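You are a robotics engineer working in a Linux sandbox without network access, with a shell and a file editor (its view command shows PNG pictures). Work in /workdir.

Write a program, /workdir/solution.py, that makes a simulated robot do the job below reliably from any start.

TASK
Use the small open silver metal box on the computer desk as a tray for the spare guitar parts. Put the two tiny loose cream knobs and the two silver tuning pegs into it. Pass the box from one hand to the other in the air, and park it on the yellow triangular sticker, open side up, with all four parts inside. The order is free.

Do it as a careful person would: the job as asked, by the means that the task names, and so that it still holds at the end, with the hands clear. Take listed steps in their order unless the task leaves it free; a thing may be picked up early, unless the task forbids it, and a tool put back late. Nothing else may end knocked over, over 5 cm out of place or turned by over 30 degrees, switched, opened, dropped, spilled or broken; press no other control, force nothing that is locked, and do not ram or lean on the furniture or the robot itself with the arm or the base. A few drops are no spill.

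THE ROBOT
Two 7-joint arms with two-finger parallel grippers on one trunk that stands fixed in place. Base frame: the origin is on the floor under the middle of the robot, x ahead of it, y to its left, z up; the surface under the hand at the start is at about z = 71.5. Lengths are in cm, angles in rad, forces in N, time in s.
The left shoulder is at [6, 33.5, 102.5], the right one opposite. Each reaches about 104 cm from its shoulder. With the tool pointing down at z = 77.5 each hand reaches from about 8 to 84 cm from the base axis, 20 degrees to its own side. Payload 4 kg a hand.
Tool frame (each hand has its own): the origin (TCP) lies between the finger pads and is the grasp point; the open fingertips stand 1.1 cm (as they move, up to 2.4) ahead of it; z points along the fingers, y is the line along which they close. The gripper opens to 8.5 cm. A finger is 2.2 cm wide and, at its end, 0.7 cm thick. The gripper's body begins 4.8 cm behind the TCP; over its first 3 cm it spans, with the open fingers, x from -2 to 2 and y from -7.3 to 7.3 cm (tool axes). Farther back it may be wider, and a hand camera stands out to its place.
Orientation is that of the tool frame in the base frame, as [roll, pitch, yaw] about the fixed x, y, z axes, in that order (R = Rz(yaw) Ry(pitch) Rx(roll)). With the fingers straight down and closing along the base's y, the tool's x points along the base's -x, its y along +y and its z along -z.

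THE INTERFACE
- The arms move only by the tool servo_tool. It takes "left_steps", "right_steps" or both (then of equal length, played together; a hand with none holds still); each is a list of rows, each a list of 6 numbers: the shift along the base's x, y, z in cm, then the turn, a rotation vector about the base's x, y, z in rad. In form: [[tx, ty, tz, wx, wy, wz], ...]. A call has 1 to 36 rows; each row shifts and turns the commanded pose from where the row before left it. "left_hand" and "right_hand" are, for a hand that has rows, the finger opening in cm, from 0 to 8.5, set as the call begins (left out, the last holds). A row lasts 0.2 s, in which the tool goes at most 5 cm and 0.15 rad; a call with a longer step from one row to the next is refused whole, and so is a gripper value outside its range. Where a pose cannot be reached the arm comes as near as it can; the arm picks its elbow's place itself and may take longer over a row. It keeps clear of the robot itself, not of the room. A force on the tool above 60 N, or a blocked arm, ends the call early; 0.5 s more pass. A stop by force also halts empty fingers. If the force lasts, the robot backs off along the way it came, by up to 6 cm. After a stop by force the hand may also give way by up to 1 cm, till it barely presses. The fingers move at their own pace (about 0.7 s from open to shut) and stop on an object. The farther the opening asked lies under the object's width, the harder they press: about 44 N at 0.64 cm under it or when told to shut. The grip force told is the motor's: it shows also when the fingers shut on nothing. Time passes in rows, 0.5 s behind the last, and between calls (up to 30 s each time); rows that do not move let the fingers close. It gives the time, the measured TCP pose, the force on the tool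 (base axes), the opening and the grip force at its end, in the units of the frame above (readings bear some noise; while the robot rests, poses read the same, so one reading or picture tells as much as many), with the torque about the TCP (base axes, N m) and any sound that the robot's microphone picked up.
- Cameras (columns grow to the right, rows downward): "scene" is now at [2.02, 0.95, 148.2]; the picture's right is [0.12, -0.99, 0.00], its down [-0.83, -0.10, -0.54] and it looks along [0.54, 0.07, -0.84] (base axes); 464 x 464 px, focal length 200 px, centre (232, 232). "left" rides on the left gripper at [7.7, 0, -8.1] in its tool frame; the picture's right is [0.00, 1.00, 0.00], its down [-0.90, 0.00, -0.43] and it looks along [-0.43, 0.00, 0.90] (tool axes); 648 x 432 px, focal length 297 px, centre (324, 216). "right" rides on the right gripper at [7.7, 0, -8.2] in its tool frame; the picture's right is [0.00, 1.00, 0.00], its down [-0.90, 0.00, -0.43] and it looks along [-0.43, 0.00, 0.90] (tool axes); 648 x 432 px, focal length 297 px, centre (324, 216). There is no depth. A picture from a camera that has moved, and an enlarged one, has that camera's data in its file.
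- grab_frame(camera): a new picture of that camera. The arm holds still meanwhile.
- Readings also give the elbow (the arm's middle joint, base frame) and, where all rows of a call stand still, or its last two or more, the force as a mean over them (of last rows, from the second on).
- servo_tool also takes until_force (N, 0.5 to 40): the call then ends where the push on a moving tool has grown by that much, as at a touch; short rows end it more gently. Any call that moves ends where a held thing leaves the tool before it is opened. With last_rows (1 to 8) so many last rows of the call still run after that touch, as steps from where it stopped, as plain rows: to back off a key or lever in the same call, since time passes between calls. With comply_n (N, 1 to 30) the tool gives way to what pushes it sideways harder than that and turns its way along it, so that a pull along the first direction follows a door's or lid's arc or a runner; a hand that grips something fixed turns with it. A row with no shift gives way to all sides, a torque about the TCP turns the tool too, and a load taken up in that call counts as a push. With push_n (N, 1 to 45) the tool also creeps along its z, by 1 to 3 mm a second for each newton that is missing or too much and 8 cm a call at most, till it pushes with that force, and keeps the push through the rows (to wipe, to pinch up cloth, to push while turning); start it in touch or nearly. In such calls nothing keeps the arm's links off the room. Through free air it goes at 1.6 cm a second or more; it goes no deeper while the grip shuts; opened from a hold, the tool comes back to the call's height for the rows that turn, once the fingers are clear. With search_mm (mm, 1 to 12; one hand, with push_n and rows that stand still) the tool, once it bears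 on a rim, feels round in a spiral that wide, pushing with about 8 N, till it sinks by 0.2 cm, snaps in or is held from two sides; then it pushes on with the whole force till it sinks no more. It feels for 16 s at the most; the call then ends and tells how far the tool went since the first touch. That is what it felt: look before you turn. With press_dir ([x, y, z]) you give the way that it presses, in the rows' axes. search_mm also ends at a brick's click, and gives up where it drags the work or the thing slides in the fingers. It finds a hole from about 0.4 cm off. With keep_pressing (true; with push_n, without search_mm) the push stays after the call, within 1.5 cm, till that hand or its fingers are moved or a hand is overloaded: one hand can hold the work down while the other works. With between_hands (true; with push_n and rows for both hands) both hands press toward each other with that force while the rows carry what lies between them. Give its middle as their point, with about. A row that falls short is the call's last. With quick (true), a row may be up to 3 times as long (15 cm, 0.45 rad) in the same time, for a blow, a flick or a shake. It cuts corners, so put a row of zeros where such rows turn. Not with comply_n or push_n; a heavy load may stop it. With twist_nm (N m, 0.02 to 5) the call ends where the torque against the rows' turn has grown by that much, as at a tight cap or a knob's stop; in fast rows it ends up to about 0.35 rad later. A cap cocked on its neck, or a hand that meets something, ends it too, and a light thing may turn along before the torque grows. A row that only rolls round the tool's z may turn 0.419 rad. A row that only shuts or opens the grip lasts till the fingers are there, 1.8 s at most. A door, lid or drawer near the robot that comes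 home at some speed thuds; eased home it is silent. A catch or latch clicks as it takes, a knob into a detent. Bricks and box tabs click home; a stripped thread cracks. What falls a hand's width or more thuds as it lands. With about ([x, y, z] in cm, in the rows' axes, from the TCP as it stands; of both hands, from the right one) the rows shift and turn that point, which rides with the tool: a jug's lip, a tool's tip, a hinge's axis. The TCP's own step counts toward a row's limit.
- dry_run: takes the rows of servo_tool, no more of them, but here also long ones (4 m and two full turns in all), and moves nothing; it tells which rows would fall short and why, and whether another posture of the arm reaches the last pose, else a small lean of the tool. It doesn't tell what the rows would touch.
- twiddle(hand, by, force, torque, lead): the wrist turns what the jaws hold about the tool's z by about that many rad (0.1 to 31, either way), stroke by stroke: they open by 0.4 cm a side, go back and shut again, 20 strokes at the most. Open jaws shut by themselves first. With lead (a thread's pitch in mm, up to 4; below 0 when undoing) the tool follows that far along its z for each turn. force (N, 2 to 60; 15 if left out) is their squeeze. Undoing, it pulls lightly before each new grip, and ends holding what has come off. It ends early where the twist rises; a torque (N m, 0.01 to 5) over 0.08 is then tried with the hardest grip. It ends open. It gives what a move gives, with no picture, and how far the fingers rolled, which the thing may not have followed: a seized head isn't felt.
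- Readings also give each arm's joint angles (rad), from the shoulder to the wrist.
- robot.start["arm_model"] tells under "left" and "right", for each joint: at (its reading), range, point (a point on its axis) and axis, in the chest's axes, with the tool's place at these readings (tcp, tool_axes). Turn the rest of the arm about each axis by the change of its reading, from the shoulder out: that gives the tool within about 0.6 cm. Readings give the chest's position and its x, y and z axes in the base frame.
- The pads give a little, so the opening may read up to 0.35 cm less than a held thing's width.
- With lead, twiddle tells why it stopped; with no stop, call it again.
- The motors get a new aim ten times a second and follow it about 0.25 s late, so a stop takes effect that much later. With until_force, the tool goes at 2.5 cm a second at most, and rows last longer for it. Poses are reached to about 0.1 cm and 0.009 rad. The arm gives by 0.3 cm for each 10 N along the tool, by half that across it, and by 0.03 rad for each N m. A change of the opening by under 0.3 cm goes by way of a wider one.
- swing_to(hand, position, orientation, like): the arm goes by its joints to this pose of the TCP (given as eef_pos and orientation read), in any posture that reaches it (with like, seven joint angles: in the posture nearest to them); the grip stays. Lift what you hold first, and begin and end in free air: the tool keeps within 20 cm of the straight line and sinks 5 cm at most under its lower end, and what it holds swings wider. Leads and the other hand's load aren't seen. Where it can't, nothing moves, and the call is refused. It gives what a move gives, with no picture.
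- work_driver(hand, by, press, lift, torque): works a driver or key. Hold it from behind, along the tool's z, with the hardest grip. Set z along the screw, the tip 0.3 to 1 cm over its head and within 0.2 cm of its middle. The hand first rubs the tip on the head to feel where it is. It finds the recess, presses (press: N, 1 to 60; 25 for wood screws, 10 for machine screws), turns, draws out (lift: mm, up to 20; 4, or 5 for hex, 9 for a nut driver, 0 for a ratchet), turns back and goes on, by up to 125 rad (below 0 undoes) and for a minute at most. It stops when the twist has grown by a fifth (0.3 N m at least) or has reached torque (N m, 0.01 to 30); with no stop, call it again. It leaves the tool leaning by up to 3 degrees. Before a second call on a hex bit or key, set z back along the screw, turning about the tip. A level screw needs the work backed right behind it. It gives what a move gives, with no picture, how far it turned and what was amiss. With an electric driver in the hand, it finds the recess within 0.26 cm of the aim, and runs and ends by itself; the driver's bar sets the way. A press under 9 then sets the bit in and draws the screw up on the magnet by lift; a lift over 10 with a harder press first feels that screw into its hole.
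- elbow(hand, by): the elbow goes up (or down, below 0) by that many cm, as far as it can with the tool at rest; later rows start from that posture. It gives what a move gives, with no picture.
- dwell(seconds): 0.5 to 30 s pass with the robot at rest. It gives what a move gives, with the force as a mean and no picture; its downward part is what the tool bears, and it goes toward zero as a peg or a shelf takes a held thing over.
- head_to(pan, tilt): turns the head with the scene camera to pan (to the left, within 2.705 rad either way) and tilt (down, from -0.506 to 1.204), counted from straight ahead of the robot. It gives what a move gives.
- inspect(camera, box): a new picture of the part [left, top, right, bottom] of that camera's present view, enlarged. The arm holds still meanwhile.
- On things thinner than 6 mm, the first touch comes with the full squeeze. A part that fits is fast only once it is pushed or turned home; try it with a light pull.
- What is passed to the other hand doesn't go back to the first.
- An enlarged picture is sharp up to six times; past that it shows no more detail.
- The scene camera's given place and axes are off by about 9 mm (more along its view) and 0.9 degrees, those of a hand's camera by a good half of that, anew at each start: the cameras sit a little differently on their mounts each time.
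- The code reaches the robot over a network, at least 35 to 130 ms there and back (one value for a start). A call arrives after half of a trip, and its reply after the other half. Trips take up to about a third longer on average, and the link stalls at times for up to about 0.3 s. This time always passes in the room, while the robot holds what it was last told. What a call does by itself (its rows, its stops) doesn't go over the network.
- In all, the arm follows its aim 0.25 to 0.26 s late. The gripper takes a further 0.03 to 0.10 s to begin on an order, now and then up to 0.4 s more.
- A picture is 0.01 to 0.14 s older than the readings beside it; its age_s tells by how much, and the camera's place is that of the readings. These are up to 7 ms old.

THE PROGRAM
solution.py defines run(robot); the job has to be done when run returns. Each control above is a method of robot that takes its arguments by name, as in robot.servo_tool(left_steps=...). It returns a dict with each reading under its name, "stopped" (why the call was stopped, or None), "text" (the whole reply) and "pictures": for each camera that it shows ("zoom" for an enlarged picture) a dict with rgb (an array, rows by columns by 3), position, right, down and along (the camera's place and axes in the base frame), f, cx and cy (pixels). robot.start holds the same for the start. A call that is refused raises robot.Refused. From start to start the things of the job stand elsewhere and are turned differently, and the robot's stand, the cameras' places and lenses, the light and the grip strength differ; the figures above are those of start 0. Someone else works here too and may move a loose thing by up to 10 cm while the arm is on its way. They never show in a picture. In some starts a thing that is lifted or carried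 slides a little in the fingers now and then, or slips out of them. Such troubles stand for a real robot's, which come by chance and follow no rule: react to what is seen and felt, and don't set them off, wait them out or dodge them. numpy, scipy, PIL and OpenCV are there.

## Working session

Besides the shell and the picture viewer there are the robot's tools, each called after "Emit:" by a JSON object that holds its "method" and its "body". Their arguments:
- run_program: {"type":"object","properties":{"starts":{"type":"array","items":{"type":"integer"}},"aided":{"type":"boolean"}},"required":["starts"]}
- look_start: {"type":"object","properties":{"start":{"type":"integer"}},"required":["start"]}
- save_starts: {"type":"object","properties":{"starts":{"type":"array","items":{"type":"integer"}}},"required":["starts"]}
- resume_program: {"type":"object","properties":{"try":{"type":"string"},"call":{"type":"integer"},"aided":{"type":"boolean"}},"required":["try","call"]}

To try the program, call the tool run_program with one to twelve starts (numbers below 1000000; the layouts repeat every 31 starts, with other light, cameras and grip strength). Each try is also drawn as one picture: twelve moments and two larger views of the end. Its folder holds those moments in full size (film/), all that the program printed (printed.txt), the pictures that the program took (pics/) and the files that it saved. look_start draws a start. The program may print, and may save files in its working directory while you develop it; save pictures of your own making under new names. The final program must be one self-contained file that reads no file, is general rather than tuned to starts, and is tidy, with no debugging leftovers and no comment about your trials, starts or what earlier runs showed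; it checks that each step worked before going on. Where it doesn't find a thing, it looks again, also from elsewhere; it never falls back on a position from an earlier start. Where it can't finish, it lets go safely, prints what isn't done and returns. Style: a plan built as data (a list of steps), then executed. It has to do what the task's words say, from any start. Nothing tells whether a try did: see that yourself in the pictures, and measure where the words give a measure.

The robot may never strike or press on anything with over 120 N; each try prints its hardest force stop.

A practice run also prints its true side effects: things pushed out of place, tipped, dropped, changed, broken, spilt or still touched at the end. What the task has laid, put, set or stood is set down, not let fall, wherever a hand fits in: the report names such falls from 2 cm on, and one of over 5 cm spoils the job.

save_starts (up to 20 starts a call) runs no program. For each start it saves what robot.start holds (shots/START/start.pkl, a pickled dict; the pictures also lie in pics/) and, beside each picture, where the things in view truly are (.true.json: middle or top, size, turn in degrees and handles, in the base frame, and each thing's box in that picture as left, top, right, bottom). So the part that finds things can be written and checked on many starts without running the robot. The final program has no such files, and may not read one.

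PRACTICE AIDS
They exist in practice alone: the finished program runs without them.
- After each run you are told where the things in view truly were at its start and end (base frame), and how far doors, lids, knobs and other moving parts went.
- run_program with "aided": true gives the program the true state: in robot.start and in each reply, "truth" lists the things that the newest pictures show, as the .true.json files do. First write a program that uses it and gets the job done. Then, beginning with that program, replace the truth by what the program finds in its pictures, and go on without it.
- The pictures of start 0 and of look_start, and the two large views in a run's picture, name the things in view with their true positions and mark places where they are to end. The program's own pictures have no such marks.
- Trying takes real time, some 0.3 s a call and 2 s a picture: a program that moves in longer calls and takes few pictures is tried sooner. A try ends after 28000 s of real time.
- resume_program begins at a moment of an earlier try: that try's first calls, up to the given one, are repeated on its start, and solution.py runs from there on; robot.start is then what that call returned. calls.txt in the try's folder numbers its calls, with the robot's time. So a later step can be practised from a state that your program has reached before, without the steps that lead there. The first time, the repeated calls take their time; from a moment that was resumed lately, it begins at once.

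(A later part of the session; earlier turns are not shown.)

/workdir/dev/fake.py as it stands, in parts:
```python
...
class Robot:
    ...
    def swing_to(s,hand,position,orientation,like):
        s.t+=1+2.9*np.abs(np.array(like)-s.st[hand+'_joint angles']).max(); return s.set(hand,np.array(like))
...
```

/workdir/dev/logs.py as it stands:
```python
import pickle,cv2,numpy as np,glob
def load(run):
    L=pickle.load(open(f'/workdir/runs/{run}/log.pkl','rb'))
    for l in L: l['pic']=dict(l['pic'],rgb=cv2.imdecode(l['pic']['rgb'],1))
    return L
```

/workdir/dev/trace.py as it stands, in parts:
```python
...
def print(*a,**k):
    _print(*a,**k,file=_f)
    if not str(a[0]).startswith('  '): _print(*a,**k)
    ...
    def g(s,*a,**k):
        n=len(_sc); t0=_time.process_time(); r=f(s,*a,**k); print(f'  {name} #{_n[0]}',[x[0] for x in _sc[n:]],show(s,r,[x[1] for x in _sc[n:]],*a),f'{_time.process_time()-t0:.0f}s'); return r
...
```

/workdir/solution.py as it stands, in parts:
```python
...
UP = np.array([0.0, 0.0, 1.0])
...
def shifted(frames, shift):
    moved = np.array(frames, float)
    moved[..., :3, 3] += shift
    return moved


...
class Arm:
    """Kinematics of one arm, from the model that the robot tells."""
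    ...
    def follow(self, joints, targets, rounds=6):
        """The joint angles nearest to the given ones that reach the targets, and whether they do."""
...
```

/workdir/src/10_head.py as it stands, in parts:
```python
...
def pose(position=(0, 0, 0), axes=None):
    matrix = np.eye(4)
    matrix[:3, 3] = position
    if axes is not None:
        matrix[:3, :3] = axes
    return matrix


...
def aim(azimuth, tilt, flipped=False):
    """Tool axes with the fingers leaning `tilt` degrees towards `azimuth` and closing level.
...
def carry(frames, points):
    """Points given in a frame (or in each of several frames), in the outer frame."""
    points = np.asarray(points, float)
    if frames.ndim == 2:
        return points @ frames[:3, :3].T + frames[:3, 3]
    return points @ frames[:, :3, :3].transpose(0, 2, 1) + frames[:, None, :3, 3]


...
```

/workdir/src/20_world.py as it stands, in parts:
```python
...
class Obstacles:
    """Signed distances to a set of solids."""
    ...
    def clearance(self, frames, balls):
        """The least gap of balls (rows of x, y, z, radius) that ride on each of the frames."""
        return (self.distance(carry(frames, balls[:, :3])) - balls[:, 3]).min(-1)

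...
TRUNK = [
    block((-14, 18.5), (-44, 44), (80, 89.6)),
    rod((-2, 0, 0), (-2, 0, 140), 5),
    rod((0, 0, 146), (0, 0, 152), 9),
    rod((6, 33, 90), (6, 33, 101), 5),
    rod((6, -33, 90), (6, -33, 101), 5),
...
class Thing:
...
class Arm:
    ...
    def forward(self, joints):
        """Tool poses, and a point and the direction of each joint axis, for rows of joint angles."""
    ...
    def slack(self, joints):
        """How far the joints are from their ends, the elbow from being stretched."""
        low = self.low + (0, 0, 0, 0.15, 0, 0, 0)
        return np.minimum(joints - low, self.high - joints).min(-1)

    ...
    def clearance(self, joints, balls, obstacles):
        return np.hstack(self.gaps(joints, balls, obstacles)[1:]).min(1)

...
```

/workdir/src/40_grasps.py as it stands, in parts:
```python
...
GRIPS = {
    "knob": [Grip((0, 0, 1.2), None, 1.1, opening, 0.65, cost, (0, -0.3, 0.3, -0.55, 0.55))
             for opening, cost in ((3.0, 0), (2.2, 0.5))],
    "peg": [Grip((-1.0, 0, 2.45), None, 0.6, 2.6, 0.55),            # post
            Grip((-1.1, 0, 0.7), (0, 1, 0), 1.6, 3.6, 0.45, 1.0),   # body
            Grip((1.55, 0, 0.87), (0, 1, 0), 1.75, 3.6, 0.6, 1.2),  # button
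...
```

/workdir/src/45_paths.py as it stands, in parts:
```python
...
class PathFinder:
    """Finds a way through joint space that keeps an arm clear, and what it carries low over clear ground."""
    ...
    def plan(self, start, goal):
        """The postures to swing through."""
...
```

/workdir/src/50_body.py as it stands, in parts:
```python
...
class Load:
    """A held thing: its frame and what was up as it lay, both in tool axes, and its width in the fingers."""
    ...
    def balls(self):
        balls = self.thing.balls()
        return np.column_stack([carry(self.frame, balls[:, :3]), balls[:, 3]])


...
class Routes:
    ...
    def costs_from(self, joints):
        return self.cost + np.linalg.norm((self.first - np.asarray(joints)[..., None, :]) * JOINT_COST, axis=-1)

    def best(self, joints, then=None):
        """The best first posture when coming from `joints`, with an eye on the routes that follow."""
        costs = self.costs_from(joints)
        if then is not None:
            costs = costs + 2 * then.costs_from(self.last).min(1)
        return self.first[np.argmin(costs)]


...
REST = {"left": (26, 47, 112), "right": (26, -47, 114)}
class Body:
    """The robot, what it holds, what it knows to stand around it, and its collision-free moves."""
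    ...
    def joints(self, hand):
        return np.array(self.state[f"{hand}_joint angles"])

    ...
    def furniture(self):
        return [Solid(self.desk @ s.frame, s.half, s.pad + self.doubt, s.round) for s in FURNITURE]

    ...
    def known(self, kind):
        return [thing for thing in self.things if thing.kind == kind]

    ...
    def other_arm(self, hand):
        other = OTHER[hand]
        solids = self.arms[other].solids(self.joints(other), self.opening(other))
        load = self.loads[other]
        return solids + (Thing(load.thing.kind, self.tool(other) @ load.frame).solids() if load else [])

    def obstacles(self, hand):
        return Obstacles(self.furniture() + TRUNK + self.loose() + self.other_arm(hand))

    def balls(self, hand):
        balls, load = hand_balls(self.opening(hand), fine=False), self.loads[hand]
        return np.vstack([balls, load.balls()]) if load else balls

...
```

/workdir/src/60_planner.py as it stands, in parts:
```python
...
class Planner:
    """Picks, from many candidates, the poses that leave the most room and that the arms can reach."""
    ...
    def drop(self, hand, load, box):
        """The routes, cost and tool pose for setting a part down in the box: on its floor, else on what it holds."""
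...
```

```bash
cd /workdir && cat runs/007_start16/printed.txt; cut -c1-170 runs/007_start16/trace.txt | sed -n 30,175p
```

```text
trouble in 'pass the box from the right hand to the left': the box is out of the other hand's reach
trouble in 'pass the box from the right hand to the left': no place to pass the box
trouble in 'pass the box from the right hand to the left': the box is out of the other hand's reach
trouble in 'pass the box from the right hand to the left': no place to pass the box
trouble in 'park the box on the sticker': swing_to was refused: it found no way there; nothing moved
trouble in 'park the box on the sticker': swing_to was refused: it found no way there; nothing moved
trouble in 'put the first knob into the box': swing_to was refused: it found no way there; nothing moved
trouble in 'put the first knob into the box': swing_to was refused: it found no way there; nothing moved
trouble in 'put the first knob into the box': swing_to was refused: it found no way there; nothing moved
trouble in 'put the first knob into the box': swing_to was refused: it found no way there; nothing moved
trouble in 'put the first knob into the box': swing_to was refused: it found no way there; nothing moved
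trouble in 'put the first knob into the box': swing_to was refused: it found no way there; nothing moved
trouble in 'put the second knob into the box': swing_to was refused: it found no way there; nothing moved
trouble in 'put the second knob into the box': swing_to was refused: it found no way there; nothing moved
trouble in 'put the second knob into the box': swing_to was refused: it found no way there; nothing moved
trouble in 'put the second knob into the box': swing_to was refused: it found no way there; nothing moved
trouble in 'put the second knob into the box': swing_to was refused: it found no way there; nothing moved
trouble in 'put the second knob into the box': swing_to was refused: it found no way there; nothing moved
trouble in 'put the first peg into the box': the left hand shut to 0.00 cm at the peg
trouble in 'put the first peg into the box': no way to take the peg
trouble in 'put the first peg into the box': no way to take the peg
trouble in 'put the first peg into the box': no way to take the peg
trouble in 'put the first peg into the box': no way to take the peg
trouble in 'put the first peg into the box': no way to take the peg
trouble in 'put the second peg into the box': no way to take the peg
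trouble in 'put the second peg into the box': no way to take the peg
trouble in 'put the second peg into the box': no way to take the peg
trouble in 'put the second peg into the box': no way to take the peg
trouble in 'put the second peg into the box': no way to take the peg
trouble in 'put the second peg into the box': no way to take the peg
not done: put the first knob into the box
not done: put the second knob into the box
not done: put the first peg into the box
not done: put the second peg into the box
cpu 142 sim 496.6
    #40 t90.0 swing r [ 18.17 -57.98  33.65] az-24 t48 w8.52 F0.3  
    #41 t91.8 swing r [ 27.86 -55.72  37.94] az-10 t65 w8.52 F0.5  
    #42 t95.2 swing r [ 32.73 -40.65  41.6 ] az29 t71 w8.52 F1.5  
    #43 t99.2 swing r [ 20.74 -67.99  25.23] az1 t10 w8.52 F0.9  
    #45 t101.6 swing r [ 24.9  -70.63  20.93] az-30 t15 w8.52 F0.5  
  pick_out #46 [0.43, 1.31] knob [ 30.57 -74.36   9.9 ] err[-0.14  0.06 -0.  ] lean0/0 0s
  pick_out #46 [0.43, 1.23] knob [ 30.08 -76.05   9.9 ] err[-0.13 -0.03 -0.  ] lean0/0 0s
  pick_out #46 [0.21, 0.57] peg [ 11.47 -23.26   0.  ] err[-0.15  0.02 -0.  ] yaw1 lean0/0 3s
  pick_out #46 [0.21, 0.25, 0.11, 0.18, 0.44] peg [ 11.18 -52.91   0.  ] err[-0.15  0.08 -0.  ] yaw1 lean0/0 5s
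  survey #46 [1.06, 0.43, 1.31, 0.43, 1.23, 0.21, 0.57, 0.21, 0.25, 0.11, 0.18, 0.44] desk [49.86 50.13 71.5 ] yaw-0.2 true (50.0, 50.0) sticker [  5.52 -10.52   0.1 ] {'
    #47 t119.0 servo r [ 24.88 -70.62  20.93] az-30 t15 w2.59 F1.1  
    #48 t123.2 swing r [ 29.01 -55.23  27.95] az16 t27 w2.59 F1.3  
    #49 t125.2 swing r [ 38.14 -52.1   51.85] az12 t64 w2.59 F1.2  
    #50 t128.4 swing r [ 25.23 -75.63  96.43] az-24 t123 w2.59 F0.5  
    #51 t131.7 swing r [ -1.47 -47.5  109.7 ] az57 t163 w2.59 F2.1  
    #52 t134.9 swing r [-6.29 -6.87 67.34] az83 t99 w2.59 F0.5  
    #53 t138.0 swing r [ -1.99 -16.8   16.35] az48 t39 w2.59 F1.2  
    #54 t139.5 swing r [  3.01 -31.9   10.63] az5 t35 w2.59 F0.6  
  check #55 [1.24, 1.11] box True [  8.87 -37.28   0.  ] err[-0.1   0.02 -0.  ] yaw-0 lean0/0 1s
    #56 t142.1 servo r [  5.15 -31.65   7.05] az5 t35 w2.59 F0.7  
    #57 t144.2 servo r [  7.55 -31.51   4.2 ] az4 t35 w2.59 F0.5  
    #58 t145.4 servo r [  7.54 -31.51   4.17] az4 t35 w0.27 F0.7  
    #59 t146.5 servo r [  7.35 -31.5    4.96] az5 t35 w0.27 F1.3  
    #60 t148.1 servo r [  4.03 -31.81   6.54] az5 t35 w0.27 F1.1  
  check_load #61 [1.03] box moved[-0.   -0.11 -0.26] err[ 0.03 -0.07 -0.02] yaw-0 lean1/1 0s
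    #62 t151.3 swing r [  3.5  -26.16   8.17] az21 t34 w0.27 F2.6  
    #63 t155.0 swing r [  1.41 -19.85  10.21] az60 t34 w0.27 F2.0  
  check_load #64 [0.53] box moved[ 0.    1.5  -0.31] err[-0.99 -1.76 -0.44] yaw-0 lean18/1 0s
trouble in 'pass the box from the right hand to the left': the box is out of the other hand's reach
    #65 t159.1 swing r [  1.87 -25.85   7.78] az45 t20 w0.27 F2.3  
    #66 t161.2 swing r [  6.11 -23.82   9.13] az18 t17 w0.27 F2.6  
  check_load #67 [1.2] box moved[ 0.   -1.45 -0.16] err[-0.07 -0.08 -0.02] yaw-1 lean18/18 0s
    #68 t164.3 swing r [ 11.71 -25.17   9.93] az3 t32 w0.27 F1.1  
    #69 t165.9 swing r [  6.2  -25.3    8.66] az6 t35 w0.27 F1.4  
    #70 t167.2 swing r [  3.35 -24.71   9.3 ] az17 t35 w0.27 F2.2  
  check_load #71 [0.95] box moved[ 0.   -0.09  0.07] err[-0.03 -0.01 -0.02] yaw-0 lean1/0 0s
    #72 t168.5 servo r [  3.39 -24.7    6.67] az17 t34 w0.27 F1.3  
    #73 t171.6 servo r [  3.35 -24.57   4.21] az17 t35 w0.27 F1.5  STOP ose now lies on the row's line, as far along as the tool got
    #74 t172.7 servo r [  3.25 -24.67   4.2 ] az17 t35 w0.27 F2.2  STOP ose now lies on the row's line, as far along as the tool got
    #75 t173.9 servo r [  3.26 -24.67   4.2 ] az17 t34 w2.6 F0.5  
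    #76 t175.6 servo r [ -1.03 -26.08  10.89] az18 t34 w2.6 F0.6  
  check #77 [1.28, 1.28] box True [  5.74 -29.9   -0.  ] err[-0.1  0.  -0. ] yaw-0 lean0/0 0s
trouble in 'pass the box from the right hand to the left': no place to pass the box
    #78 t192.2 swing r [ -1.27 -25.94  10.51] az17 t35 w2.6 F0.8  
  check #79 [1.29, 1.28] box True [  5.77 -29.89  -0.  ] err[-0.08  0.02 -0.  ] yaw-0 lean0/0 0s
    #80 t193.9 servo r [  1.03 -25.12   7.3 ] az16 t35 w2.6 F0.6  
    #81 t196.0 servo r [  3.29 -24.57   4.  ] az17 t35 w2.6 F0.7  
    #82 t197.4 servo r [  3.22 -24.54   4.  ] az17 t35 w0.28 F1.1  
    #83 t199.1 servo r [  3.39 -24.5    8.61] az17 t35 w0.28 F1.8  
  check_load #84 [0.82] box moved[-0.    0.06 -0.03] err[-0.05 -0.06 -0.02] yaw0 lean1/0 0s
    #85 t204.5 swing r [  1.52 -19.67  10.  ] az60 t34 w0.28 F2.1  
  check_load #86 [0.52] box moved[-0.    1.6  -0.35] err[-1.1  -1.86 -0.38] yaw-0 lean17/1 0s
trouble in 'pass the box from the right hand to the left': the box is out of the other hand's reach
    #87 t208.6 swing r [  1.91 -25.49   7.76] az47 t21 w0.28 F2.2  
    #88 t210.6 swing r [  6.16 -23.75   8.91] az17 t18 w0.28 F2.0  
  check_load #89 [1.07] box moved[-0.   -1.52 -0.11] err[-0.11 -0.04  0.04] yaw0 lean18/17 0s
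    #90 t213.8 swing r [  4.21 -24.42   6.94] az3 t30 w0.28 F1.6  
    #91 t215.3 swing r [  3.49 -24.58   9.03] az17 t36 w0.28 F2.4  
  check_load #92 [0.89] box moved[ 0.   -0.03  0.03] err[-0.11 -0.06  0.01] yaw0 lean1/1 0s
    #93 t216.8 servo r [  3.6  -24.69   6.5 ] az17 t35 w0.28 F1.3  
    #94 t219.9 servo r [  3.71 -24.53   4.06] az17 t35 w0.28 F0.5  STOP ose now lies on the row's line, as far along as the tool got
    #95 t221.1 servo r [  3.66 -24.52   4.07] az17 t34 w0.28 F1.4  STOP ose now lies on the row's line, as far along as the tool got
    #96 t222.2 servo r [  3.62 -24.53   4.02] az17 t34 w2.61 F0.3  
    #97 t224.0 servo r [ -0.57 -25.94  10.61] az17 t34 w2.61 F1.2  
  check #98 [1.27, 1.27] box True [  6.22 -29.79   0.  ] err[ 0.08  0.02 -0.  ] yaw0 lean0/0 0s
trouble in 'pass the box from the right hand to the left': no place to pass the box
    #99 t239.8 swing r [ -0.78 -25.82  10.59] az17 t35 w2.61 F1.4  
  check #100 [1.27, 1.26] box True [  6.17 -29.78   0.  ] err[ 0.02  0.03 -0.  ] yaw-0 lean0/0 0s
    #101 t241.4 servo r [  1.46 -25.06   7.17] az17 t35 w2.61 F1.8  
    #102 t243.6 servo r [  3.63 -24.42   4.01] az17 t35 w2.61 F1.1  
    #103 t245.0 servo r [  3.62 -24.43   4.01] az17 t35 w0.3 F1.0  
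    #104 t246.7 servo r [  3.54 -24.47   8.54] az17 t35 w0.3 F2.0  
  check_load #105 [0.77] box moved[-0.    0.03 -0.08] err[ 0.01 -0.03 -0.04] yaw-0 lean1/0 0s
    #106 t251.9 swing r [  1.54 -19.78  10.05] az60 t34 w0.3 F1.0  
  check_load #107 [0.45] box moved[ 0.    2.25 -0.1 ] err[-1.36 -2.36 -0.19] yaw-0 lean14/1 0s
    #108 t258.0 swing l [31.83 -2.98 55.98] az23 t76 w8.52 F0.7  
    #109 t262.3 swing l [33.7  -2.44 39.98] az57 t70 w8.52 F0.4  
    #110 t265.5 swing l [ 13.23 -25.69  16.61] az149 t20 w8.52 F0.9  
  check_load #111 [0.95] box moved[0.  0.  0.1] err[ 0.05 -0.05  0.05] yaw-0 lean1/1 0s
    #112 t266.9 servo l [ 12.01 -24.96  12.93] az149 t20 w8.52 F0.3  
    #113 t269.1 servo l [ 10.81 -24.29   9.21] az148 t20 w8.52 F0.4  
    #114 t270.8 servo l [ 10.8  -24.29   9.22] az148 t20 w6.66 F1.9  
    #115 t272.4 servo r [  1.51 -19.73  10.08] az60 t34 w2.6 F1.1  
    #116 t274.1 servo r [ -0.78 -23.72  16.69] az60 t34 w2.6 F1.1  
  check_load #117 [0.7] box moved[ 0.6   0.   -1.08] err[-0.58  0.37 -0.89] yaw-1 lean4/1 0s
    #118 t282.5 swing r [-22.31 -31.69  21.37] az128 t21 w2.6 F0.4  
    #119 t284.4 swing r [-39.23 -32.62  37.78] az158 t43 w2.6 F0.8  
trouble in 'park the box on the sticker': swing_to was refused: it found no way there; nothing moved
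    #121 t293.0 swing r [-40.83 -49.19  56.85] az-180 t80 w2.6 F1.7  
trouble in 'park the box on the sticker': swing_to was refused: it found no way there; nothing moved
    #123 t298.4 swing r [-41.94 -55.63  45.41] az-159 t68 w2.6 F0.9  
    #124 t300.7 swing r [-48.98 -72.55  46.09] az-124 t67 w2.6 F0.6  
    #125 t302.5 swing r [-44.92 -85.77  45.18] az-106 t60 w2.6 F0.5  
    #126 t304.0 swing r [-44.83 -90.75  43.67] az-92 t46 w2.6 F1.1  
    #127 t305.6 swing r [-52.25 -97.43  51.76] az-84 t35 w2.6 F1.3  
    #128 t307.5 swing r [ -40.84 -105.23   50.64] az-58 t21 w2.6 F0.6  
    #129 t310.2 swing r [-23.5  -97.15  42.53] az-128 t0 w2.6 F1.3  
    #130 t311.8 swing l [  8.86 -22.36   8.74] az144 t22 w6.66 F1.3  
    #131 t313.4 swing l [  8.57 -16.5    6.95] az121 t23 w6.66 F0.4  
    #132 t316.1 swing l [  2.54 -14.96   8.96] az56 t23 w6.66 F0.7  
  check_load #133 [0.65] box moved[ 0.05 -0.   -3.47] err[ 0.89  1.23 -4.53] yaw-0 lean27/4 0s
    #134 t318.1 swing l [  2.58 -14.79   8.89] az56 t23 w6.66 F0.6  
    #135 t319.2 swing l [  2.15 -14.36   8.79] az60 t26 w6.66 F0.9  
    #136 t320.4 swing l [  1.32 -14.23   8.52] az65 t30 w6.66 F0.2  
    #137 t323.0 swing l [  1.07 -17.22   9.17] az56 t50 w6.66 F2.1  
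  check_load #138 [0.61] box moved[-0.89  0.    1.87] err[ 1.23  1.73 -1.5 ] yaw-1 lean17/31 0s
    #139 t325.1 swing l [ -0.01 -25.03   5.66] az47 t33 w6.66 F1.4  
    #140 t326.5 swing l [  1.81 -19.96   8.73] az51 t33 w6.66 F0.7  
    #141 t327.4 swing l [  2.09 -15.68   9.34] az56 t33 w6.66 F0.9  
  check_load #142 [0.34] box moved[ 1.14 -0.   -3.2 ] err[ 1.92  2.76 -5.4 ] yaw-0 lean24/14 0s
    #143 t329.5 servo l [  2.1  -15.83   6.92] az56 t33 w6.66 F0.9  
    #144 t333.4 servo l [  1.97 -15.61   3.86] az56 t33 w6.66 F0.4  
    #145 t334.6 servo l [  1.99 -15.6    3.88] az56 t33 w8.51 F0.4  
    #146 t336.5 servo l [ -0.38 -19.29  10.69] az56 t33 w8.51 F0.9  
  check #147 [1.16, 1.17] box True [  4.7  -11.35   0.1 ] err[-0.08  0.06 -0.  ] yaw0 lean0/0 0s
    #148 t347.1 swing l [-20.01  -1.25  37.27] az109 t13 w8.51 F1.0  
    #149 t348.4 swing l [-23.92  -3.26  40.53] az48 t0 w8.51 F0.6  
    #150 t354.8 swing r [   3.35 -106.25   37.6 ] az-96 t14 w2.6 F0.8  
    #151 t356.6 swing r [ 12.85 -96.96  34.77] az-92 t24 w2.6 F1.1  
    #152 t358.8 swing r [ 19.04 -81.93  32.41] az-68 t20 w2.6 F1.3  
    #153 t361.5 swing r [ 26.58 -65.69  20.17] az-56 t39 w2.6 F1.2  
    #154 t363.0 swing r [ 26.77 -68.06  18.24] az-60 t48 w2.6 F0.6  
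    #155 t364.7 servo r [ 26.82 -67.88  18.27] az-60 t48 w2.98 F0.7  
  check #156 [1.15, 1.23] knob True [ 30.59 -74.37   9.9 ] err[-0.11  0.06 -0.  ] lean0/0 0s
    #157 t366.3 servo r [ 28.29 -70.46  15.49] az-60 t48 w2.98 F0.5  
    #158 t368.5 servo r [ 29.87 -73.18  12.93] az-60 t48 w2.98 F0.8  
    #159 t369.8 servo r [ 29.87 -73.07  12.92] az-60 t47 w1.0 F0.7  
    #160 t370.8 servo r [ 29.8  -73.04  13.81] az-60 t48 w1.0 F1.8  
    #161 t372.4 servo r [ 28.72 -71.26  16.4 ] az-60 t48 w1.0 F0.6  
  check_load #162 [0.52] knob moved[0.16 0.58 0.01] err[-0.16  0.32 -0.01] lean18/1 0s
    #163 t380.0 swing r [ 26.67 -64.98  14.22] az-58 t37 w1.0 F0.7  
    #164 t381.9 swing r [ 28.06 -62.06  15.34] az-50 t32 w1.0 F1.1  
    #165 t383.7 swing r [ 29.1  -58.08  14.42] az-40 t28 w1.0 F0.6  
    #166 t385.4 swing r [ 29.27 -50.36  14.68] az-20 t26 w1.0 F1.1  
    #167 t387.1 swing r [ 28.77 -45.5   15.96] az-6 t26 w1.0 F0.5  
    #168 t388.9 swing r [ 20.49 -27.66  16.95] az35 t27 w1.0 F1.2  
    #169 t389.9 swing r [ 18.29 -24.88  16.84] az40 t28 w1.0 F0.7  
    #170 t391.3 swing r [  8.43 -19.91   9.5 ] az55 t21 w1.0 F0.9  
trouble in 'put the first knob into the box': swing_to was refused: it found no way there; nothing moved
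trouble in 'put the first knob into the box': swing_to was refused: it found no way there; nothing moved
trouble in 'put the first knob into the box': swing_to was refused: it found no way there; nothing moved
trouble in 'put the first knob into the box': swing_to was refused: it found no way there; nothing moved
trouble in 'put the first knob into the box': swing_to was refused: it found no way there; nothing moved
trouble in 'put the first knob into the box': swing_to was refused: it found no way there; nothing moved
trouble in 'put the second knob into the box': swing_to was refused: it found no way there; nothing moved
trouble in 'put the second knob into the box': swing_to was refused: it found no way there; nothing moved
```

```bash
cd /workdir && ls runs/007_start16/; grep -n -i "refus" runs/007_start16/calls.txt | head -5; sed -n 118,123p runs/007_start16/calls.txt | cut -c1-400; sed -n 169,176p runs/007_start16/calls.txt | cut -c1-400; sed -n 230,233p runs/007_start4/calls.txt | cut -c1-400;  cut -c1-170 runs/007_start16/trace.txt | sed -n 180,235p | grep -v "^trouble"
```

```text
calls.txt
film
film.png
log.pkl
pics
printed.txt
solution.py
trace.txt
118 282.5 s swing_to
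119 284.4 s swing_to
120 293.0 s swing_to
121 298.4 s swing_to
122 300.7 s swing_to
123 302.5 s swing_to
169 400.6 s swing_to
170 402.4 s swing_to
171 402.4 s inspect
172 403.6 s servo_tool
173 406.8 s servo_tool
174 408.0 s servo_tool
175 409.1 s servo_tool
176 410.9 s servo_tool
230 509.2 s swing_to
231 510.4 s swing_to
232 516.7 s swing_to
233 521.4 s swing_to
    #183 t400.6 swing r [  5.6  -24.45   5.81] az-9 t24 w1.0 F0.5  
    #184 t402.4 swing r [  4.62 -29.18   8.02] az-28 t48 w1.0 F0.4  
  check_load #185 [0.83] knob moved[0.22 0.78 0.22] err[-0.94  0.48  0.25] lean12/1 0s
    #186 t403.6 servo r [  4.74 -29.36   5.47] az-29 t48 w1.0 F0.5  
    #187 t406.8 servo r [  4.64 -29.2    3.01] az-29 t48 w1.0 F0.7  STOP ose now lies on the row's line, as far along as the tool got
    #188 t408.0 servo r [  4.59 -29.21   3.  ] az-29 t48 w1.0 F1.0  STOP ose now lies on the row's line, as far along as the tool got
    #189 t409.1 servo r [  4.59 -29.21   2.99] az-29 t48 w3.01 F0.9  
    #190 t410.9 servo r [ -0.81 -26.24   8.3 ] az-29 t48 w3.01 F0.7  
  check #191 [0.96, 0.94] knob True [  5.63 -29.89   0.  ] err[-0.32  0.12 -0.  ] lean0/0 0s
    #192 t416.8 swing r [  7.86 -28.83  25.26] az-20 t48 w3.01 F1.2  
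    #193 t418.7 swing r [ 11.32 -34.23  35.98] az-21 t54 w3.01 F0.8  
    #194 t421.1 swing r [  3.6  -75.89  45.52] az-67 t37 w3.01 F0.5  
    #195 t424.4 swing r [-23.48 -97.16  42.49] az-30 t0 w3.01 F1.0  
    #196 t425.9 servo l [-23.83  -3.26  40.51] az70 t0 w2.66 F0.6  
    #197 t429.4 swing l [ 11.09 -22.44  12.3 ] az-150 t0 w2.66 F0.3  
  check #198 [0.8, 0.62] peg True [ 11.48 -23.26   0.  ] err[-0.15  0.02 -0.  ] yaw1 lean0/0 1s
    #199 t431.7 servo l [ 11.15 -22.2    8.31] az47 t0 w2.66 F1.0  
    #200 t434.1 servo l [ 10.99 -22.45   4.26] az-43 t0 w2.66 F0.6  
    #201 t435.2 servo l [ 11.02 -22.48   4.28] az-43 t0 w0.0 F1.2  
    #202 t436.6 servo l [ 11.02 -22.48   4.29] az-43 t0 w2.62 F1.6  
    #203 t438.3 servo l [ 10.99 -22.37  12.34] az-43 t0 w2.62 F0.6  
    #204 t444.5 swing l [  8.76 -22.61  11.15] az-50 t5 w2.62 F0.6  
    #205 t449.1 swing l [  8.21 -21.38  11.35] az-29 t10 w2.62 F0.8  
    #206 t450.7 servo l [  8.2  -21.4   11.29] az-30 t10 w8.54 F1.1  
  check #208 [0.06] peg False [ 11.48 -23.26   0.  ] err[ 8.75 -0.68 -0.  ] yaw-6 lean0/0 0s
    #209 t455.4 swing l [ 27.17 -18.67  19.75] az15 t43 w8.54 F0.8  
    #210 t458.3 swing l [  7.   -25.92  19.05] az-60 t0 w8.54 F1.2  
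    #212 t462.6 swing l [  4.18 -19.1   17.79] az-31 t10 w8.54 F0.8  
  pick_out #214 [0.25, 0.56] peg [38.33 -9.42  0.87] err[28.21 13.41 -0.63] yaw-36 lean90/0 3s
    #215 t469.9 swing l [28.7  -7.5  11.23] az-29 t10 w8.54 F1.1  
  check #217 [0.48, 0.46] peg True [38.17 -9.37  0.87] err[36.67 12.21 -0.63] yaw-67 lean90/0 0s
    #218 t471.3 swing l [28.71 -7.53 11.3 ] az-29 t10 w8.54 F1.0  
  check #220 [0.52, 0.45] peg True [38.08 -9.46  0.87] err[36.6  12.13 -0.63] yaw-66 lean90/0 0s
    #221 t472.8 swing l [28.68 -7.61 11.28] az-29 t10 w8.54 F0.7  
  check #223 [0.47, 0.47] peg True [38.01 -9.46  0.87] err[36.5  12.09 -0.63] yaw-68 lean90/0 0s
    #224 t474.2 swing l [28.68 -7.6  11.29] az-29 t10 w8.54 F0.7  
  check #226 [0.47, 0.44] peg True [37.98 -9.55  0.87] err[36.5  12.05 -0.63] yaw-66 lean90/0 0s
    #227 t475.7 swing l [28.69 -7.73 11.25] az-29 t10 w8.54 F1.2  
  check #229 [0.48, 0.42] peg True [38.08 -9.57  0.87] err[36.64 12.07 -0.63] yaw-64 lean90/0 0s
    #230 t477.1 swing l [28.69 -7.72 11.26] az-29 t10 w8.54 F1.1  
  check #232 [0.48, 0.44] peg True [38.02 -9.63  0.87] err[36.58 12.01 -0.63] yaw-64 lean90/0 0s
    #233 t478.6 swing l [28.69 -7.72 11.26] az-29 t10 w8.54 F1.6  
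  check #235 [0.5, 0.47] peg True [38.16 -9.37  0.87] err[36.69 12.23 -0.63] yaw-66 lean90/0 0s
    #236 t480.0 swing l [28.69 -7.49 11.27] az-29 t10 w8.54 F0.8  
  check #238 [0.53, 0.46] peg True [37.88 -9.54  0.87] err[36.35 11.99 -0.63] yaw-69 lean90/0 0s
    #239 t481.5 swing l [28.68 -7.64 11.26] az-29 t10 w8.54 F0.8  
```

```bash
cd /workdir/dev && cat fake.py; cat ds2.py; cat ds.py | head -60
```

```text
"""kinematic stand-in: runs the job offline with truth from shots"""
import sys,pickle,time,json,types
import glob
for f in sorted(glob.glob('/workdir/src/[1-6]*.py')): exec(compile(open(f).read(),f,'exec'))
np.set_printoptions(precision=1,suppress=True,linewidth=170)
def truth(s):
    T={}
    for c in['scene','left','right']:
        for t in json.load(open(f'/workdir/shots/{s}/pics/000_{c}.true.json'))['things']: T[(t['name'],tuple(t['centre']))]=t
    return list(T.values())
def desc(T):
    z=T[:3,2]; return f"az{heading(z):4.0f} t{np.degrees(np.arccos(min(1,-z[2]))):2.0f}{'F' if T[2,0]>.01 else ' '}"
VERB=False
class Robot:
    class Refused(Exception): pass
    def __init__(s,n):
        s.start=pickle.load(open(f'/workdir/shots/{n}/start.pkl','rb')); s.st=dict(s.start); s.T=truth(n); s.arms={h:Arm(s.start,h) for h in HANDS}; s.t=0; s.n=0; s.shut=1.; s.track=[]
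    def set(s,h,q):
        T=s.arms[h].forward(q)[0][0]; s.st=dict(s.st); s.n+=1
        s.st.update({h+'_joint angles':list(q),h+'_eef_pos':T[:3,3],h+'_orientation':Rotation.from_matrix(T[:3,:3]).as_euler('xyz'),'stopped':None})
        b=s.body; l=b.loads[h]
        if l: s.track.append((l.thing.kind,carry(np.linalg.inv(b.desk)@T,l.frame[:3,3])))
        if VERB: print(f'   {s.t:5.0f} {h[0]}',carry(np.linalg.inv(b.desk),T[:3,3]),desc(T),q,f'clr{s.arms[h].clearance(q,b.balls(h),b.obstacles(h))[0]:.1f}',l.thing.kind if l else '')
        return s.st
    def swing_to(s,hand,position,orientation,like):
        s.t+=1+2.9*np.abs(np.array(like)-s.st[hand+'_joint angles']).max(); return s.set(hand,np.array(like))
    def servo_tool(s,**k):
        h='left' if 'left_steps' in k else 'right'; q=np.array(s.st[h+'_joint angles']); T=s.arms[h].forward(q)[0][0]
        for r in k[h+'_steps']:
            T=pose(T[:3,3]+r[:3],Rotation.from_rotvec(r[3:]).as_matrix()@T[:3,:3]); q=s.arms[h].follow(q,T)[0][0]; s.t+=.2
        s.t+=.5; o=s.set(h,q)
        if h+'_hand' in k: o[h+'_width']=k[h+'_hand'] or s.shut
        return o
RealEyes=Eyes
class Eyes(RealEyes):
    def __init__(s,body): RealEyes.__init__(s,body); body.robot.body=body
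    def snap(s,hand,*a): return types.SimpleNamespace(hand=hand,without=lambda t:types.SimpleNamespace(hand=hand))
    def survey(s):
        b=s.body; T=b.robot.T; g=lambda n:[t for t in T if t['name']==n]
        m=g('wireless microphone')[0]['centre']; b.desk=pose((m[0]-8.2,m[1]+40.4,71.5))
        for h in HANDS: b.line(h,shifted(b.tool(h),UP*(114-b.tool(h)[2,3])),step=3)
        b.doubt=1.5
        for v in STRIP_LOOKS:
            if not s.look(*v): print('no view',v)
        b.doubt=0
        for v in RISER_LOOKS:
            if not s.look(*v): print('no view',v)
        t=g('open pedal shell')[0]; box=Thing('box',pose((*t['centre'][:2],71.5),about_z(t['yaw']+90)))
        pegs=[Thing('peg',pose((*t['centre'][:2],71.5),about_z(t['yaw'])),[1]) for t in g('spare tuning peg')]
        knobs=[Thing('knob',b.desk@pose(p),[1]) for p in[(30.3,-74.4,9.9),(29.8,-76.1,9.9)]]
        b.things=[box]+pegs+knobs; t=g('triangle sticker')[0]; s.sticker=np.array([*t['centre'][:2],71.5])-1.5*about_z(t['yaw'])[:,1]
        print(f'  survey t{b.robot.t:.0f} cpu{time.process_time()-T0:.0f}')
    def check(s,h,t): t.views=[1]; return True
    def check_load(s,*a): pass
    def check_stowed(s,h,p,b): p.views=[1]
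exec(open('/workdir/src/80_job.py').read())
_co=Job.close_on
def co(self,hand,thing,tool,grip):
    self.body.robot.shut=grip.width; print(f'  {hand[0]} takes {thing.kind} w{grip.width} {desc(tool)}',end=';'); _co(self,hand,thing,tool,grip)
Job.close_on=co
_lg=Job.let_go
def lg(self,hand,o):
    t=self.body.loads[hand].thing; _lg(self,hand,o); r=self.body.robot; loc=np.linalg.inv(self.body.desk if t.kind=='box' else self.body.known('box')[0].frame)@t.frame
    tr=np.array([p for k,p in r.track]); r.track=[]; G=Obstacles(CLEAR_GROUND).distance(tr)
    print(f' > {desc(self.body.tool(hand))} {loc[:3,3]} yaw{heading(loc[:3,0]):.0f} lean{lean(loc):.0f} away{G.mean():.1f}/{G.max():.1f} t{r.t:.0f} n{r.n} cpu{time.process_time()-T0:.0f}',flush=True)
Job.let_go=lg
_p=print
def print(*a,**k):
    if a and str(a[0]).startswith('the box stands'): return
    _p(*a,**k)
if __name__=='__main__':
    VERB='-v' in sys.argv
    for n in[int(a) for a in sys.argv[1:] if a!='-v']:
        T0=time.process_time(); print('start',n); r=Robot(n); run(r)
"""views of runs logged by trace.py"""
exec(open('/workdir/dev/ds.py').read())
def views2(run,nums=None,tags=None):
    d=glob.glob(f'/workdir/runs/{run}')[0]; P=pickle.load(open(d+'/log.pkl','rb')); V=[]
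    F=sorted(f for f in glob.glob(d+'/pics/*.png') if 'scene' not in f and '/000_' not in f); assert len(F)==len(P['log'])
    for l,f in zip(P['log'],F):
        if nums and l['n'] not in nums or tags and l['tag'] not in tags: continue
        rgb=cv2.imread(f)[...,::-1].copy()
        st=l['st']; sol=[s.within(P['desk']) for s in FURNITURE[1:]]
        for h in HANDS: sol+=hand_solids(tool_of(st,h),st[h+'_width'])
        v=View(rgb,l['focal'],l['centre'],l['told'],l['cam'],Obstacles(sol)).mount(P['mounts'][l['cam']]); v.wood=P['woods'][l['cam']]
        v.n=l['n']; v.tag=l['tag']; v.truth=l['truth'] or []; v.things=true_things(v.truth); v.desk=P['desk']; v.st=st; v.log=l; v.belief=[Thing(k,f) for k,f in l['things']]; V.append(v)
    return V
def label(im,s): cv2.putText(im,s,(5,20),0,.6,(255,255,0),2); return im
"""dataset helpers: logged pictures as calibrated views"""
import sys,pickle,time,json,types,os,glob
for f in sorted(glob.glob('/workdir/src/[1-6]*.py')): exec(compile(open(f).read(),f,'exec'))
from logs import load
from mont import montage
np.set_printoptions(precision=2,suppress=True,linewidth=170)
NAMES={'open pedal shell':'box','spare guitar knob':'knob','spare tuning peg':'peg'}
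def true_things(truth):
    out=[]
    for t in truth:
        k=NAMES.get(t['name'])
        if k: out.append(Thing(k,pose((*t['centre'][:2],t['foot_top_z'][0]),about_z(t['yaw']+(90 if k=='box' else 0))))); out[-1].tilt=t['tilt']
    return out
def tool_of(st,h): return pose(st[h+'_eef_pos'],Rotation.from_euler('xyz',st[h+'_orientation']).as_matrix())
def views(run):
    L=load(run); f=f'/workdir/runs/{run}/cal.pkl'; V=[]
    for l in L:
        st=l['st']; sol=[s.within(l['desk']) for s in FURNITURE[1:]]
        for h in HANDS: sol+=hand_solids(tool_of(st,h),st[h+'_width'])
        v=View.of(l['pic'],l['cam'],Obstacles(sol)); v.tag=l['tag']; v.truth=l['truth']; v.things=true_things(l['truth']); v.desk=l['desk']; v.st=st; v.run=run; V.append(v)
    if not os.path.exists(f):
        cal={h:calibrate([v for v in V if v.hand==h and v.tag in('up','survey')],V[-1].desk) for h in HANDS}; pickle.dump(cal,open(f,'wb')); print(run,cal)
    cal=pickle.load(open(f,'rb'))
    for v in V: v.mount(cal[v.hand][0])
    G=plane_grid(V[0].desk,(1,16),(-70,-1),0,1.)
    for h in HANDS:
        w=np.median(np.concatenate([v.sample(v.warmth(),G)[v.shows(G)] for v in V if v.hand==h and v.tag=='survey']))
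        for v in V:
            if v.hand==h: v.wood=float(w)
    return V
def dots(v,t,col=(0,255,0),im=None,step=.12):
    im=v.rgb[...,::-1].copy() if im is None else im
    for p in v.project(carry(t.frame,contour(t,v.eye,step)[0])):
        if np.abs(p).max()<3000: cv2.circle(im,(p*16).astype(int),12,col,-1,cv2.LINE_AA,4)
    return im
def draw(v,solids,col=(0,255,0),im=None):
    im=v.rgb[...,::-1].copy() if im is None else im
    for s in solids:
        p=v.project(outline_points(s))
        if np.abs(p).max()<5000: cv2.polylines(im,[(cv2.convexHull(p.astype(np.float32))*16).astype(np.int32)],True,col,1,cv2.LINE_AA,4)
    return im
```

```bash
cd /workdir/dev && export OMP_NUM_THREADS=1 && cat > t25.py <<'E'
exec(open('ds2.py').read())
def body_at(run,s,n):
    P=pickle.load(open(f'/workdir/runs/{run}/log.pkl','rb')); l=[x for x in P['log'] if x['n']<=n][-1]
    r=types.SimpleNamespace(start=pickle.load(open(f'/workdir/shots/{s}/start.pkl','rb')))
    b=Body(r); b.state=l['st']; b.desk=l['desk']; b.things=[Thing(k,f) for k,f in l['things']]; b.contents=[Thing(k,f) for k,f in l['contents']]
    for h,x in l['loads'].items():
        if x:
            t=min(b.known(x[0]),key=lambda t:np.linalg.norm(t.place-(b.tool(h)@x[1])[:3,3])); g=min(GRIPS[x[0]],key=lambda g:abs(g.width-x[2]))
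            b.loads[h]=Load(t,x[1],x[1][:3,2] if x[0]=='box' else b.tool(h)[2,:3],g,x[2])
    return b
def tell(b,h,q):
    a=b.arms[h]; T,P,_=a.forward(q); T=T[0]; P=P[0]
    f=lambda S:a.clearance(q,b.balls(h),Obstacles(S))[0]
    print(carry(np.linalg.inv(b.desk),T[:3,3]),q,f'span{np.linalg.norm(P[5]-P[1]):.1f} slack{a.slack(q):.2f} furn{f(b.furniture()):.1f} trunk{[round(float(f([s])),1) for s in TRUNK]} other{f(b.other_arm(h)):.1f} elbow',P[3])
if __name__=='__main__':
    b=body_at('007_start16',16,162); h='right'; a=b.arms[h]; print(a.upper,a.lower,a.wrist,a.low,a.high)
    routes,_,tool=Planner(b).drop(h,b.loads[h],b.known('box')[0])
    for q in PathFinder(a,b.balls(h),b.obstacles(h),b.desk,b.loads[h],b.random).plan(b.joints(h),routes.best(b.joints(h))): tell(b,h,q)
    print()
    b=body_at('007_start16',16,117); b.loads[h]=None
    options = [b.routes(h, [pose(REST[h], aim(azimuth, 0))]) for azimuth in range(0, 360, 60)]
    routes = min(filter(len, options), key=lambda option: option.costs_from(b.joints(h)).min())
    tell(b,h,b.joints(h))
    for q in PathFinder(a,b.balls(h),b.obstacles(h),b.desk,None,b.random).plan(b.joints(h),routes.best(b.joints(h))): tell(b,h,q)
E
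python3 t25.py
```

```text
42.07585891689618 31.442385106359552 30.94999910330631 [-3.05 -2.2  -3.05  0.03 -3.05 -2.04 -3.05] [3.05 2.2  3.05 2.53 3.05 2.04 3.05]
[ 26.74 -65.03  14.27] [ 0.44  1.19 -0.24  0.66  0.89  1.38  0.95] span69.6 slack0.47 furn2.4 trunk[13.8, 24.0, 34.2, 50.0, 8.0] other47.5 elbow [ 41.48 -16.9  118.38]
[ 28.03 -62.07  15.28] [ 0.44  1.19 -0.27  0.57  0.83  1.37  0.59] span70.6 slack0.38 furn3.3 trunk[13.8, 24.0, 34.3, 50.0, 8.0] other47.8 elbow [ 41.62 -16.98 118.15]
[ 29.13 -58.06  14.42] [ 0.45  1.23 -0.32  0.48  0.79  1.33  0.29] span71.4 slack0.30 furn2.5 trunk[13.2, 24.0, 34.9, 49.6, 8.0] other47.4 elbow [ 41.96 -16.45 116.76]
[ 29.27 -50.22  14.76] [ 0.49  1.24 -0.37  0.43  0.74  1.25  0.24] span71.8 slack0.25 furn5.2 trunk[12.9, 23.3, 34.5, 48.5, 8.0] other44.4 elbow [ 41.4  -14.92 116.3 ]
[ 28.73 -45.41  16.01] [ 0.51  1.24 -0.4   0.41  0.72  1.21  0.25] span72.0 slack0.23 furn6.1 trunk[13.0, 22.8, 33.9, 47.5, 8.0] other42.0 elbow [ 40.8  -13.98 116.55]
[ 20.46 -27.55  17.02] [ 0.65  1.24 -0.51  0.4   0.6   1.09  0.35] span72.1 slack0.21 furn2.2 trunk[12.7, 20.5, 31.7, 42.3, 8.0] other31.6 elbow [ 37.98  -9.44 116.37]
[ 18.28 -24.91  16.84] [ 0.68  1.24 -0.53  0.4   0.59  1.07  0.37] span72.0 slack0.22 furn2.6 trunk[12.7, 20.0, 31.4, 41.3, 8.0] other29.7 elbow [ 37.39  -8.59 116.26]
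[  8.39 -19.86   9.58] [ 0.76  1.3  -0.58  0.48  0.58  1.07  0.57] span71.4 slack0.30 furn4.8 trunk[11.6, 18.6, 31.3, 35.9, 7.9] other23.6 elbow [ 35.88  -5.68 113.98]
[ 10.01 -17.43   5.83] [ 0.76  1.34 -0.63  0.6   0.86  0.84  1.96] span70.2 slack0.41 furn2.3 trunk[10.8, 18.5, 32.1, 33.0, 7.8] other22.1 elbow [ 36.03  -5.19 112.27]
[ 10.6  -12.37  10.45] [ 0.78  1.32 -0.65  0.61  0.94  0.7   2.42] span70.1 slack0.42 furn6.5 trunk[11.2, 18.2, 31.3, 31.4, 7.9] other19.9 elbow [ 35.35  -4.81 113.22]
[ 6.32 -9.08  8.85] [ 0.81  1.34 -0.67  0.65  0.97  0.63  2.7 ] span69.6 slack0.36 furn5.6 trunk[10.9, 17.6, 31.2, 28.1, 7.9] other17.7 elbow [ 34.54  -3.74 112.52]

[ -0.8  -23.67  16.72] [-2.69 -0.95  2.32  1.4   1.09  0.57  2.53] span57.0 slack0.37 furn6.9 trunk[17.6, 21.6, 26.6, 29.7, 8.4] other4.9 elbow [ 35.76 -16.62 127.36]
[-14.35 -28.92  18.65] [-2.75 -0.87  2.08  1.57  0.91  0.82  2.34] span53.0 slack0.30 furn14.8 trunk[10.6, 22.4, 25.8, 20.6, 8.5] other5.2 elbow [ 34.84 -19.56 130.05]
[-36.1  -31.33  25.02] [-2.69 -0.86  1.75  1.64  0.7   1.04  2.11] span51.2 slack0.36 furn25.8 trunk[4.0, 8.9, 16.3, 7.6, 8.5] other3.9 elbow [ 33.81 -18.06 130.33]
[-55.63 -26.58  39.32] [-2.53 -1.2   1.27  1.55  0.74  0.97  1.98] span53.5 slack0.53 furn20.3 trunk[13.5, 5.5, 13.0, 9.5, 8.1] other7.0 elbow [ 37.27  -9.66 118.27]
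[-52.67 -26.83  60.81] [-2.48 -1.47  0.79  1.5   0.82  0.81  2.15] span54.6 slack0.57 furn14.7 trunk[8.6, 5.4, 7.2, 21.5, 7.7] other9.7 elbow [ 38.55  -6.73 107.16]
[-36.23 -38.21  83.9 ] [-2.49 -1.5   0.31  1.46  0.91  0.65  2.38] span55.4 slack0.56 furn13.5 trunk[8.0, 10.6, 3.9, 39.3, 7.6] other16.7 elbow [ 39.07  -7.18 105.82]
[-40.46 -58.94  93.35] [-2.42 -1.33  0.04  1.52  0.87  0.64  2.44] span53.7 slack0.61 furn19.7 trunk[10.9, 14.2, 3.8, 37.3, 7.9] other19.7 elbow [ 36.27  -5.51 112.44]
[ -61.41 -104.26   70.49] [-2.1  -0.6  -0.17  1.54  0.45  1.2   2.14] span53.2 slack0.84 furn38.6 trunk[22.0, 10.0, 6.1, 45.9, 8.7] other32.8 elbow [ 17.54 -12.11 137.13]
[ -52.17 -113.8    56.19] [-1.92 -0.34 -0.26  1.55  0.26  1.38  2.01] span52.9 slack0.66 furn42.1 trunk[24.2, 10.3, 5.5, 51.4, 8.8] other43.9 elbow [ 10.3  -19.62 142.14]
[-23.52 -97.21  42.5 ] [-1.31 -0.19 -0.53  1.69 -0.09  1.61  1.83] span49.2 slack0.43 furn29.1 trunk[22.9, 13.1, 8.6, 54.3, 8.9] other50.6 elbow [  3.28 -25.29 143.75]
```

```bash
cd /workdir && grep -n " 391.3 \| 284.4 \| 510.4 " runs/007_start16/calls.txt runs/007_start4/calls.txt; cp solution.py /tmp/solution_007.py; python3 - <<'E'
import pickle,glob
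s=pickle.load(open('/workdir/shots/16/start.pkl','rb'))
st={k:s[k] for k in('arm_model','chest position','chest axes')}
src=''.join(open(f).read() for f in sorted(glob.glob('/workdir/src/[12]*.py')))
open('/workdir/solution.py','w').write(src+f'''
ST={st!r}
def run(robot):
    a=Arm(ST,'right'); q0=np.array(robot.start['right_joint angles']); print(q0)
    def go(name,q):
        T=a.forward(q)[0][0]
        try:
            r=robot.swing_to(hand='right',position=T[:3,3].tolist(),like=list(map(float,q)),orientation=Rotation.from_matrix(T[:3,:3]).as_euler('xyz').tolist())
            print(name,'ok',np.round(np.array(r['right_joint angles'])-q,2),r['time_s']); return True
        except robot.Refused as e: print(name,'REF',str(e)[:150]); return False
    q1=np.array([0.76,1.34,-0.63,0.6,0.86,0.84,1.96]); T1=a.forward(q1)[0][0]
    for dz in(0,.5,1,2,3,5):
        if go(f'up{{dz}}',a.follow(q1,shifted(T1,dz*UP))[0][0]): break
    for dz in(3,2,1,0,-1):
        if not go(f'down{{dz}}',a.follow(q1,shifted(T1,dz*UP))[0][0]): break
    go('back',q0)
    for s in(.25,.5,.75,1): go(f'share{{s}}',q0+s*(q1-q0))
    go('next',np.array([0.78,1.32,-0.65,0.61,0.94,0.7,2.42]))
    go('goal',np.array([0.81,1.34,-0.67,0.65,0.97,0.63,2.7]))
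''')
E
python3 -m py_compile solution.py
```

```text
runs/007_start16/calls.txt:119:119 284.4 s swing_to
runs/007_start16/calls.txt:168:168 391.3 s swing_to
runs/007_start4/calls.txt:231:231 510.4 s swing_to
```

Emit:
{"method": "resume_program", "body": {"try": "007_start16", "call": 168}}

```text
start 16: the program ran to its end; ended at 396 s after 14 calls; force stops 0; side effects: amp knob is still touched; picture: runs/008_start16/film.png
truly, at the start (base frame, cm): open pedal shell middle [58.7, 12.8, 73.3], turned -175.0 degrees; spare tuning peg middle [61.4, 26.8, 73.0], turned -68.0 degrees; spare tuning peg middle [61.0, -2.9, 73.0], turned -137.0 degrees; triangle sticker middle [55.6, 40.8, 71.5], turned -2.0 degrees; wireless microphone middle [58.2, 9.6, 91.1], turned -90.0 degrees; space key middle [71.3, 24.5, 73.5], slid to -0.0 (shut 0.0, open 0.3); second alt key middle [71.6, 17.7, 73.5], slid to -0.0 (shut 0.0, open 0.3); alt key middle [71.1, 31.3, 73.6], slid to -0.0 (shut 0.0, open 0.3); system key middle [71.7, 15.4, 73.5], slid to -0.0 (shut 0.0, open 0.3); letter n key middle [73.2, 23.0, 73.7], slid to -0.0 (shut 0.0, open 0.3); letter b key middle [73.2, 24.8, 73.7], slid to -0.0 (shut 0.0, open 0.3); letter m key middle [73.3, 21.2, 73.7], slid to -0.0 (shut 0.0, open 0.3); letter v key middle [73.1, 26.6, 73.7], slid to -0.0 (shut 0.0, open 0.3); comma key middle [73.4, 19.3, 73.7], slid to -0.0 (shut 0.0, open 0.3); letter c key middle [73.0, 28.4, 73.7], slid to -0.0 (shut 0.0, open 0.3); function key middle [71.0, 33.6, 73.6], slid to -0.0 (shut 0.0, open 0.3)
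truly, at the end (base frame, cm): spare guitar knob middle [57.1, 41.7, 78.1], turned 24.0 degrees; open pedal shell middle [54.7, 38.9, 73.4], turned 145.0 degrees; spare tuning peg middle [61.4, 26.8, 73.0], turned -68.0 degrees; spare tuning peg middle [61.0, -2.9, 73.0], turned -137.0 degrees; triangle sticker middle [55.6, 40.8, 71.5], turned -1.0 degrees; control key middle [70.9, 35.9, 73.6], slid to -0.0 (shut 0.0, open 0.3); function key middle [71.0, 33.6, 73.6], slid to -0.0 (shut 0.0, open 0.3); shift key middle [72.8, 35.0, 73.7], slid to -0.0 (shut 0.0, open 0.3); alt key middle [71.1, 31.3, 73.6], slid to -0.0 (shut 0.0, open 0.3); letter z key middle [72.9, 32.1, 73.7], slid to -0.0 (shut 0.0, open 0.3); caps lock key middle [74.6, 35.5, 73.8], slid to -0.0 (shut 0.0, open 0.3); letter x key middle [72.9, 30.3, 73.7], slid to -0.0 (shut 0.0, open 0.3); letter a key middle [74.7, 33.0, 73.8], slid to -0.0 (shut 0.0, open 0.3); tab key middle [76.4, 35.8, 74.0], slid to -0.0 (shut 0.0, open 0.3); letter s key middle [74.7, 31.2, 73.8], slid to -0.0 (shut 0.0, open 0.3); letter c key middle [73.0, 28.4, 73.7], slid to -0.0 (shut 0.0, open 0.3)
truly, parts that move: space key slides from 0 (shut) to 3 (open) mm: -0 at the start, -0 to -0 on the way, -0 at the end; second alt key slides from 0 (shut) to 3 (open) mm: -0 at the start, -0 to -0 on the way, -0 at the end; alt key slides from 0 (shut) to 3 (open) mm: -0 at the start, -0 to -0 on the way, -0 at the end; system key slides from 0 (shut) to 3 (open) mm: -0 at the start, -0 to -0 on the way, -0 at the end; letter n key slides from 0 (shut) to 3 (open) mm: -0 at the start, -0 to -0 on the way, -0 at the end; letter b key slides from 0 (shut) to 3 (open) mm: -0 at the start, -0 to -0 on the way, -0 at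 the end; letter m key slides from 0 (shut) to 3 (open) mm: -0 at the start, -0 to -0 on the way, -0 at the end; letter v key slides from 0 (shut) to 3 (open) mm: -0 at the start, -0 to -0 on the way, -0 at the end
[ 0.761  1.293 -0.534  0.492  0.536  1.052  0.574]
up0 REF it found no way there; nothing moved
up0.5 REF it found no way there; nothing moved
up1 REF it found no way there; nothing moved
up2 REF it found no way there; nothing moved
up3 REF it found no way there; nothing moved
up5 REF it found no way there; nothing moved
down3 REF it found no way there; nothing moved
back ok [ 0.  0.  0.  0.  0.  0. -0.] 385.4
share0.25 ok [ 0.   -0.    0.01 -0.   -0.01 -0.    0.  ] 387.2
share0.5 ok [ 0.01 -0.    0.02 -0.01 -0.02  0.   -0.  ] 389.0
share0.75 ok [ 0.01 -0.01  0.03  0.   -0.03 -0.01  0.  ] 390.7
share1 ok [ 0.01 -0.01  0.03  0.   -0.03 -0.01  0.  ] 392.5
next ok [-0.   -0.    0.01  0.01 -0.01 -0.01  0.  ] 394.7
goal ok [-0.    0.   -0.01  0.    0.01  0.   -0.01] 396.2
```

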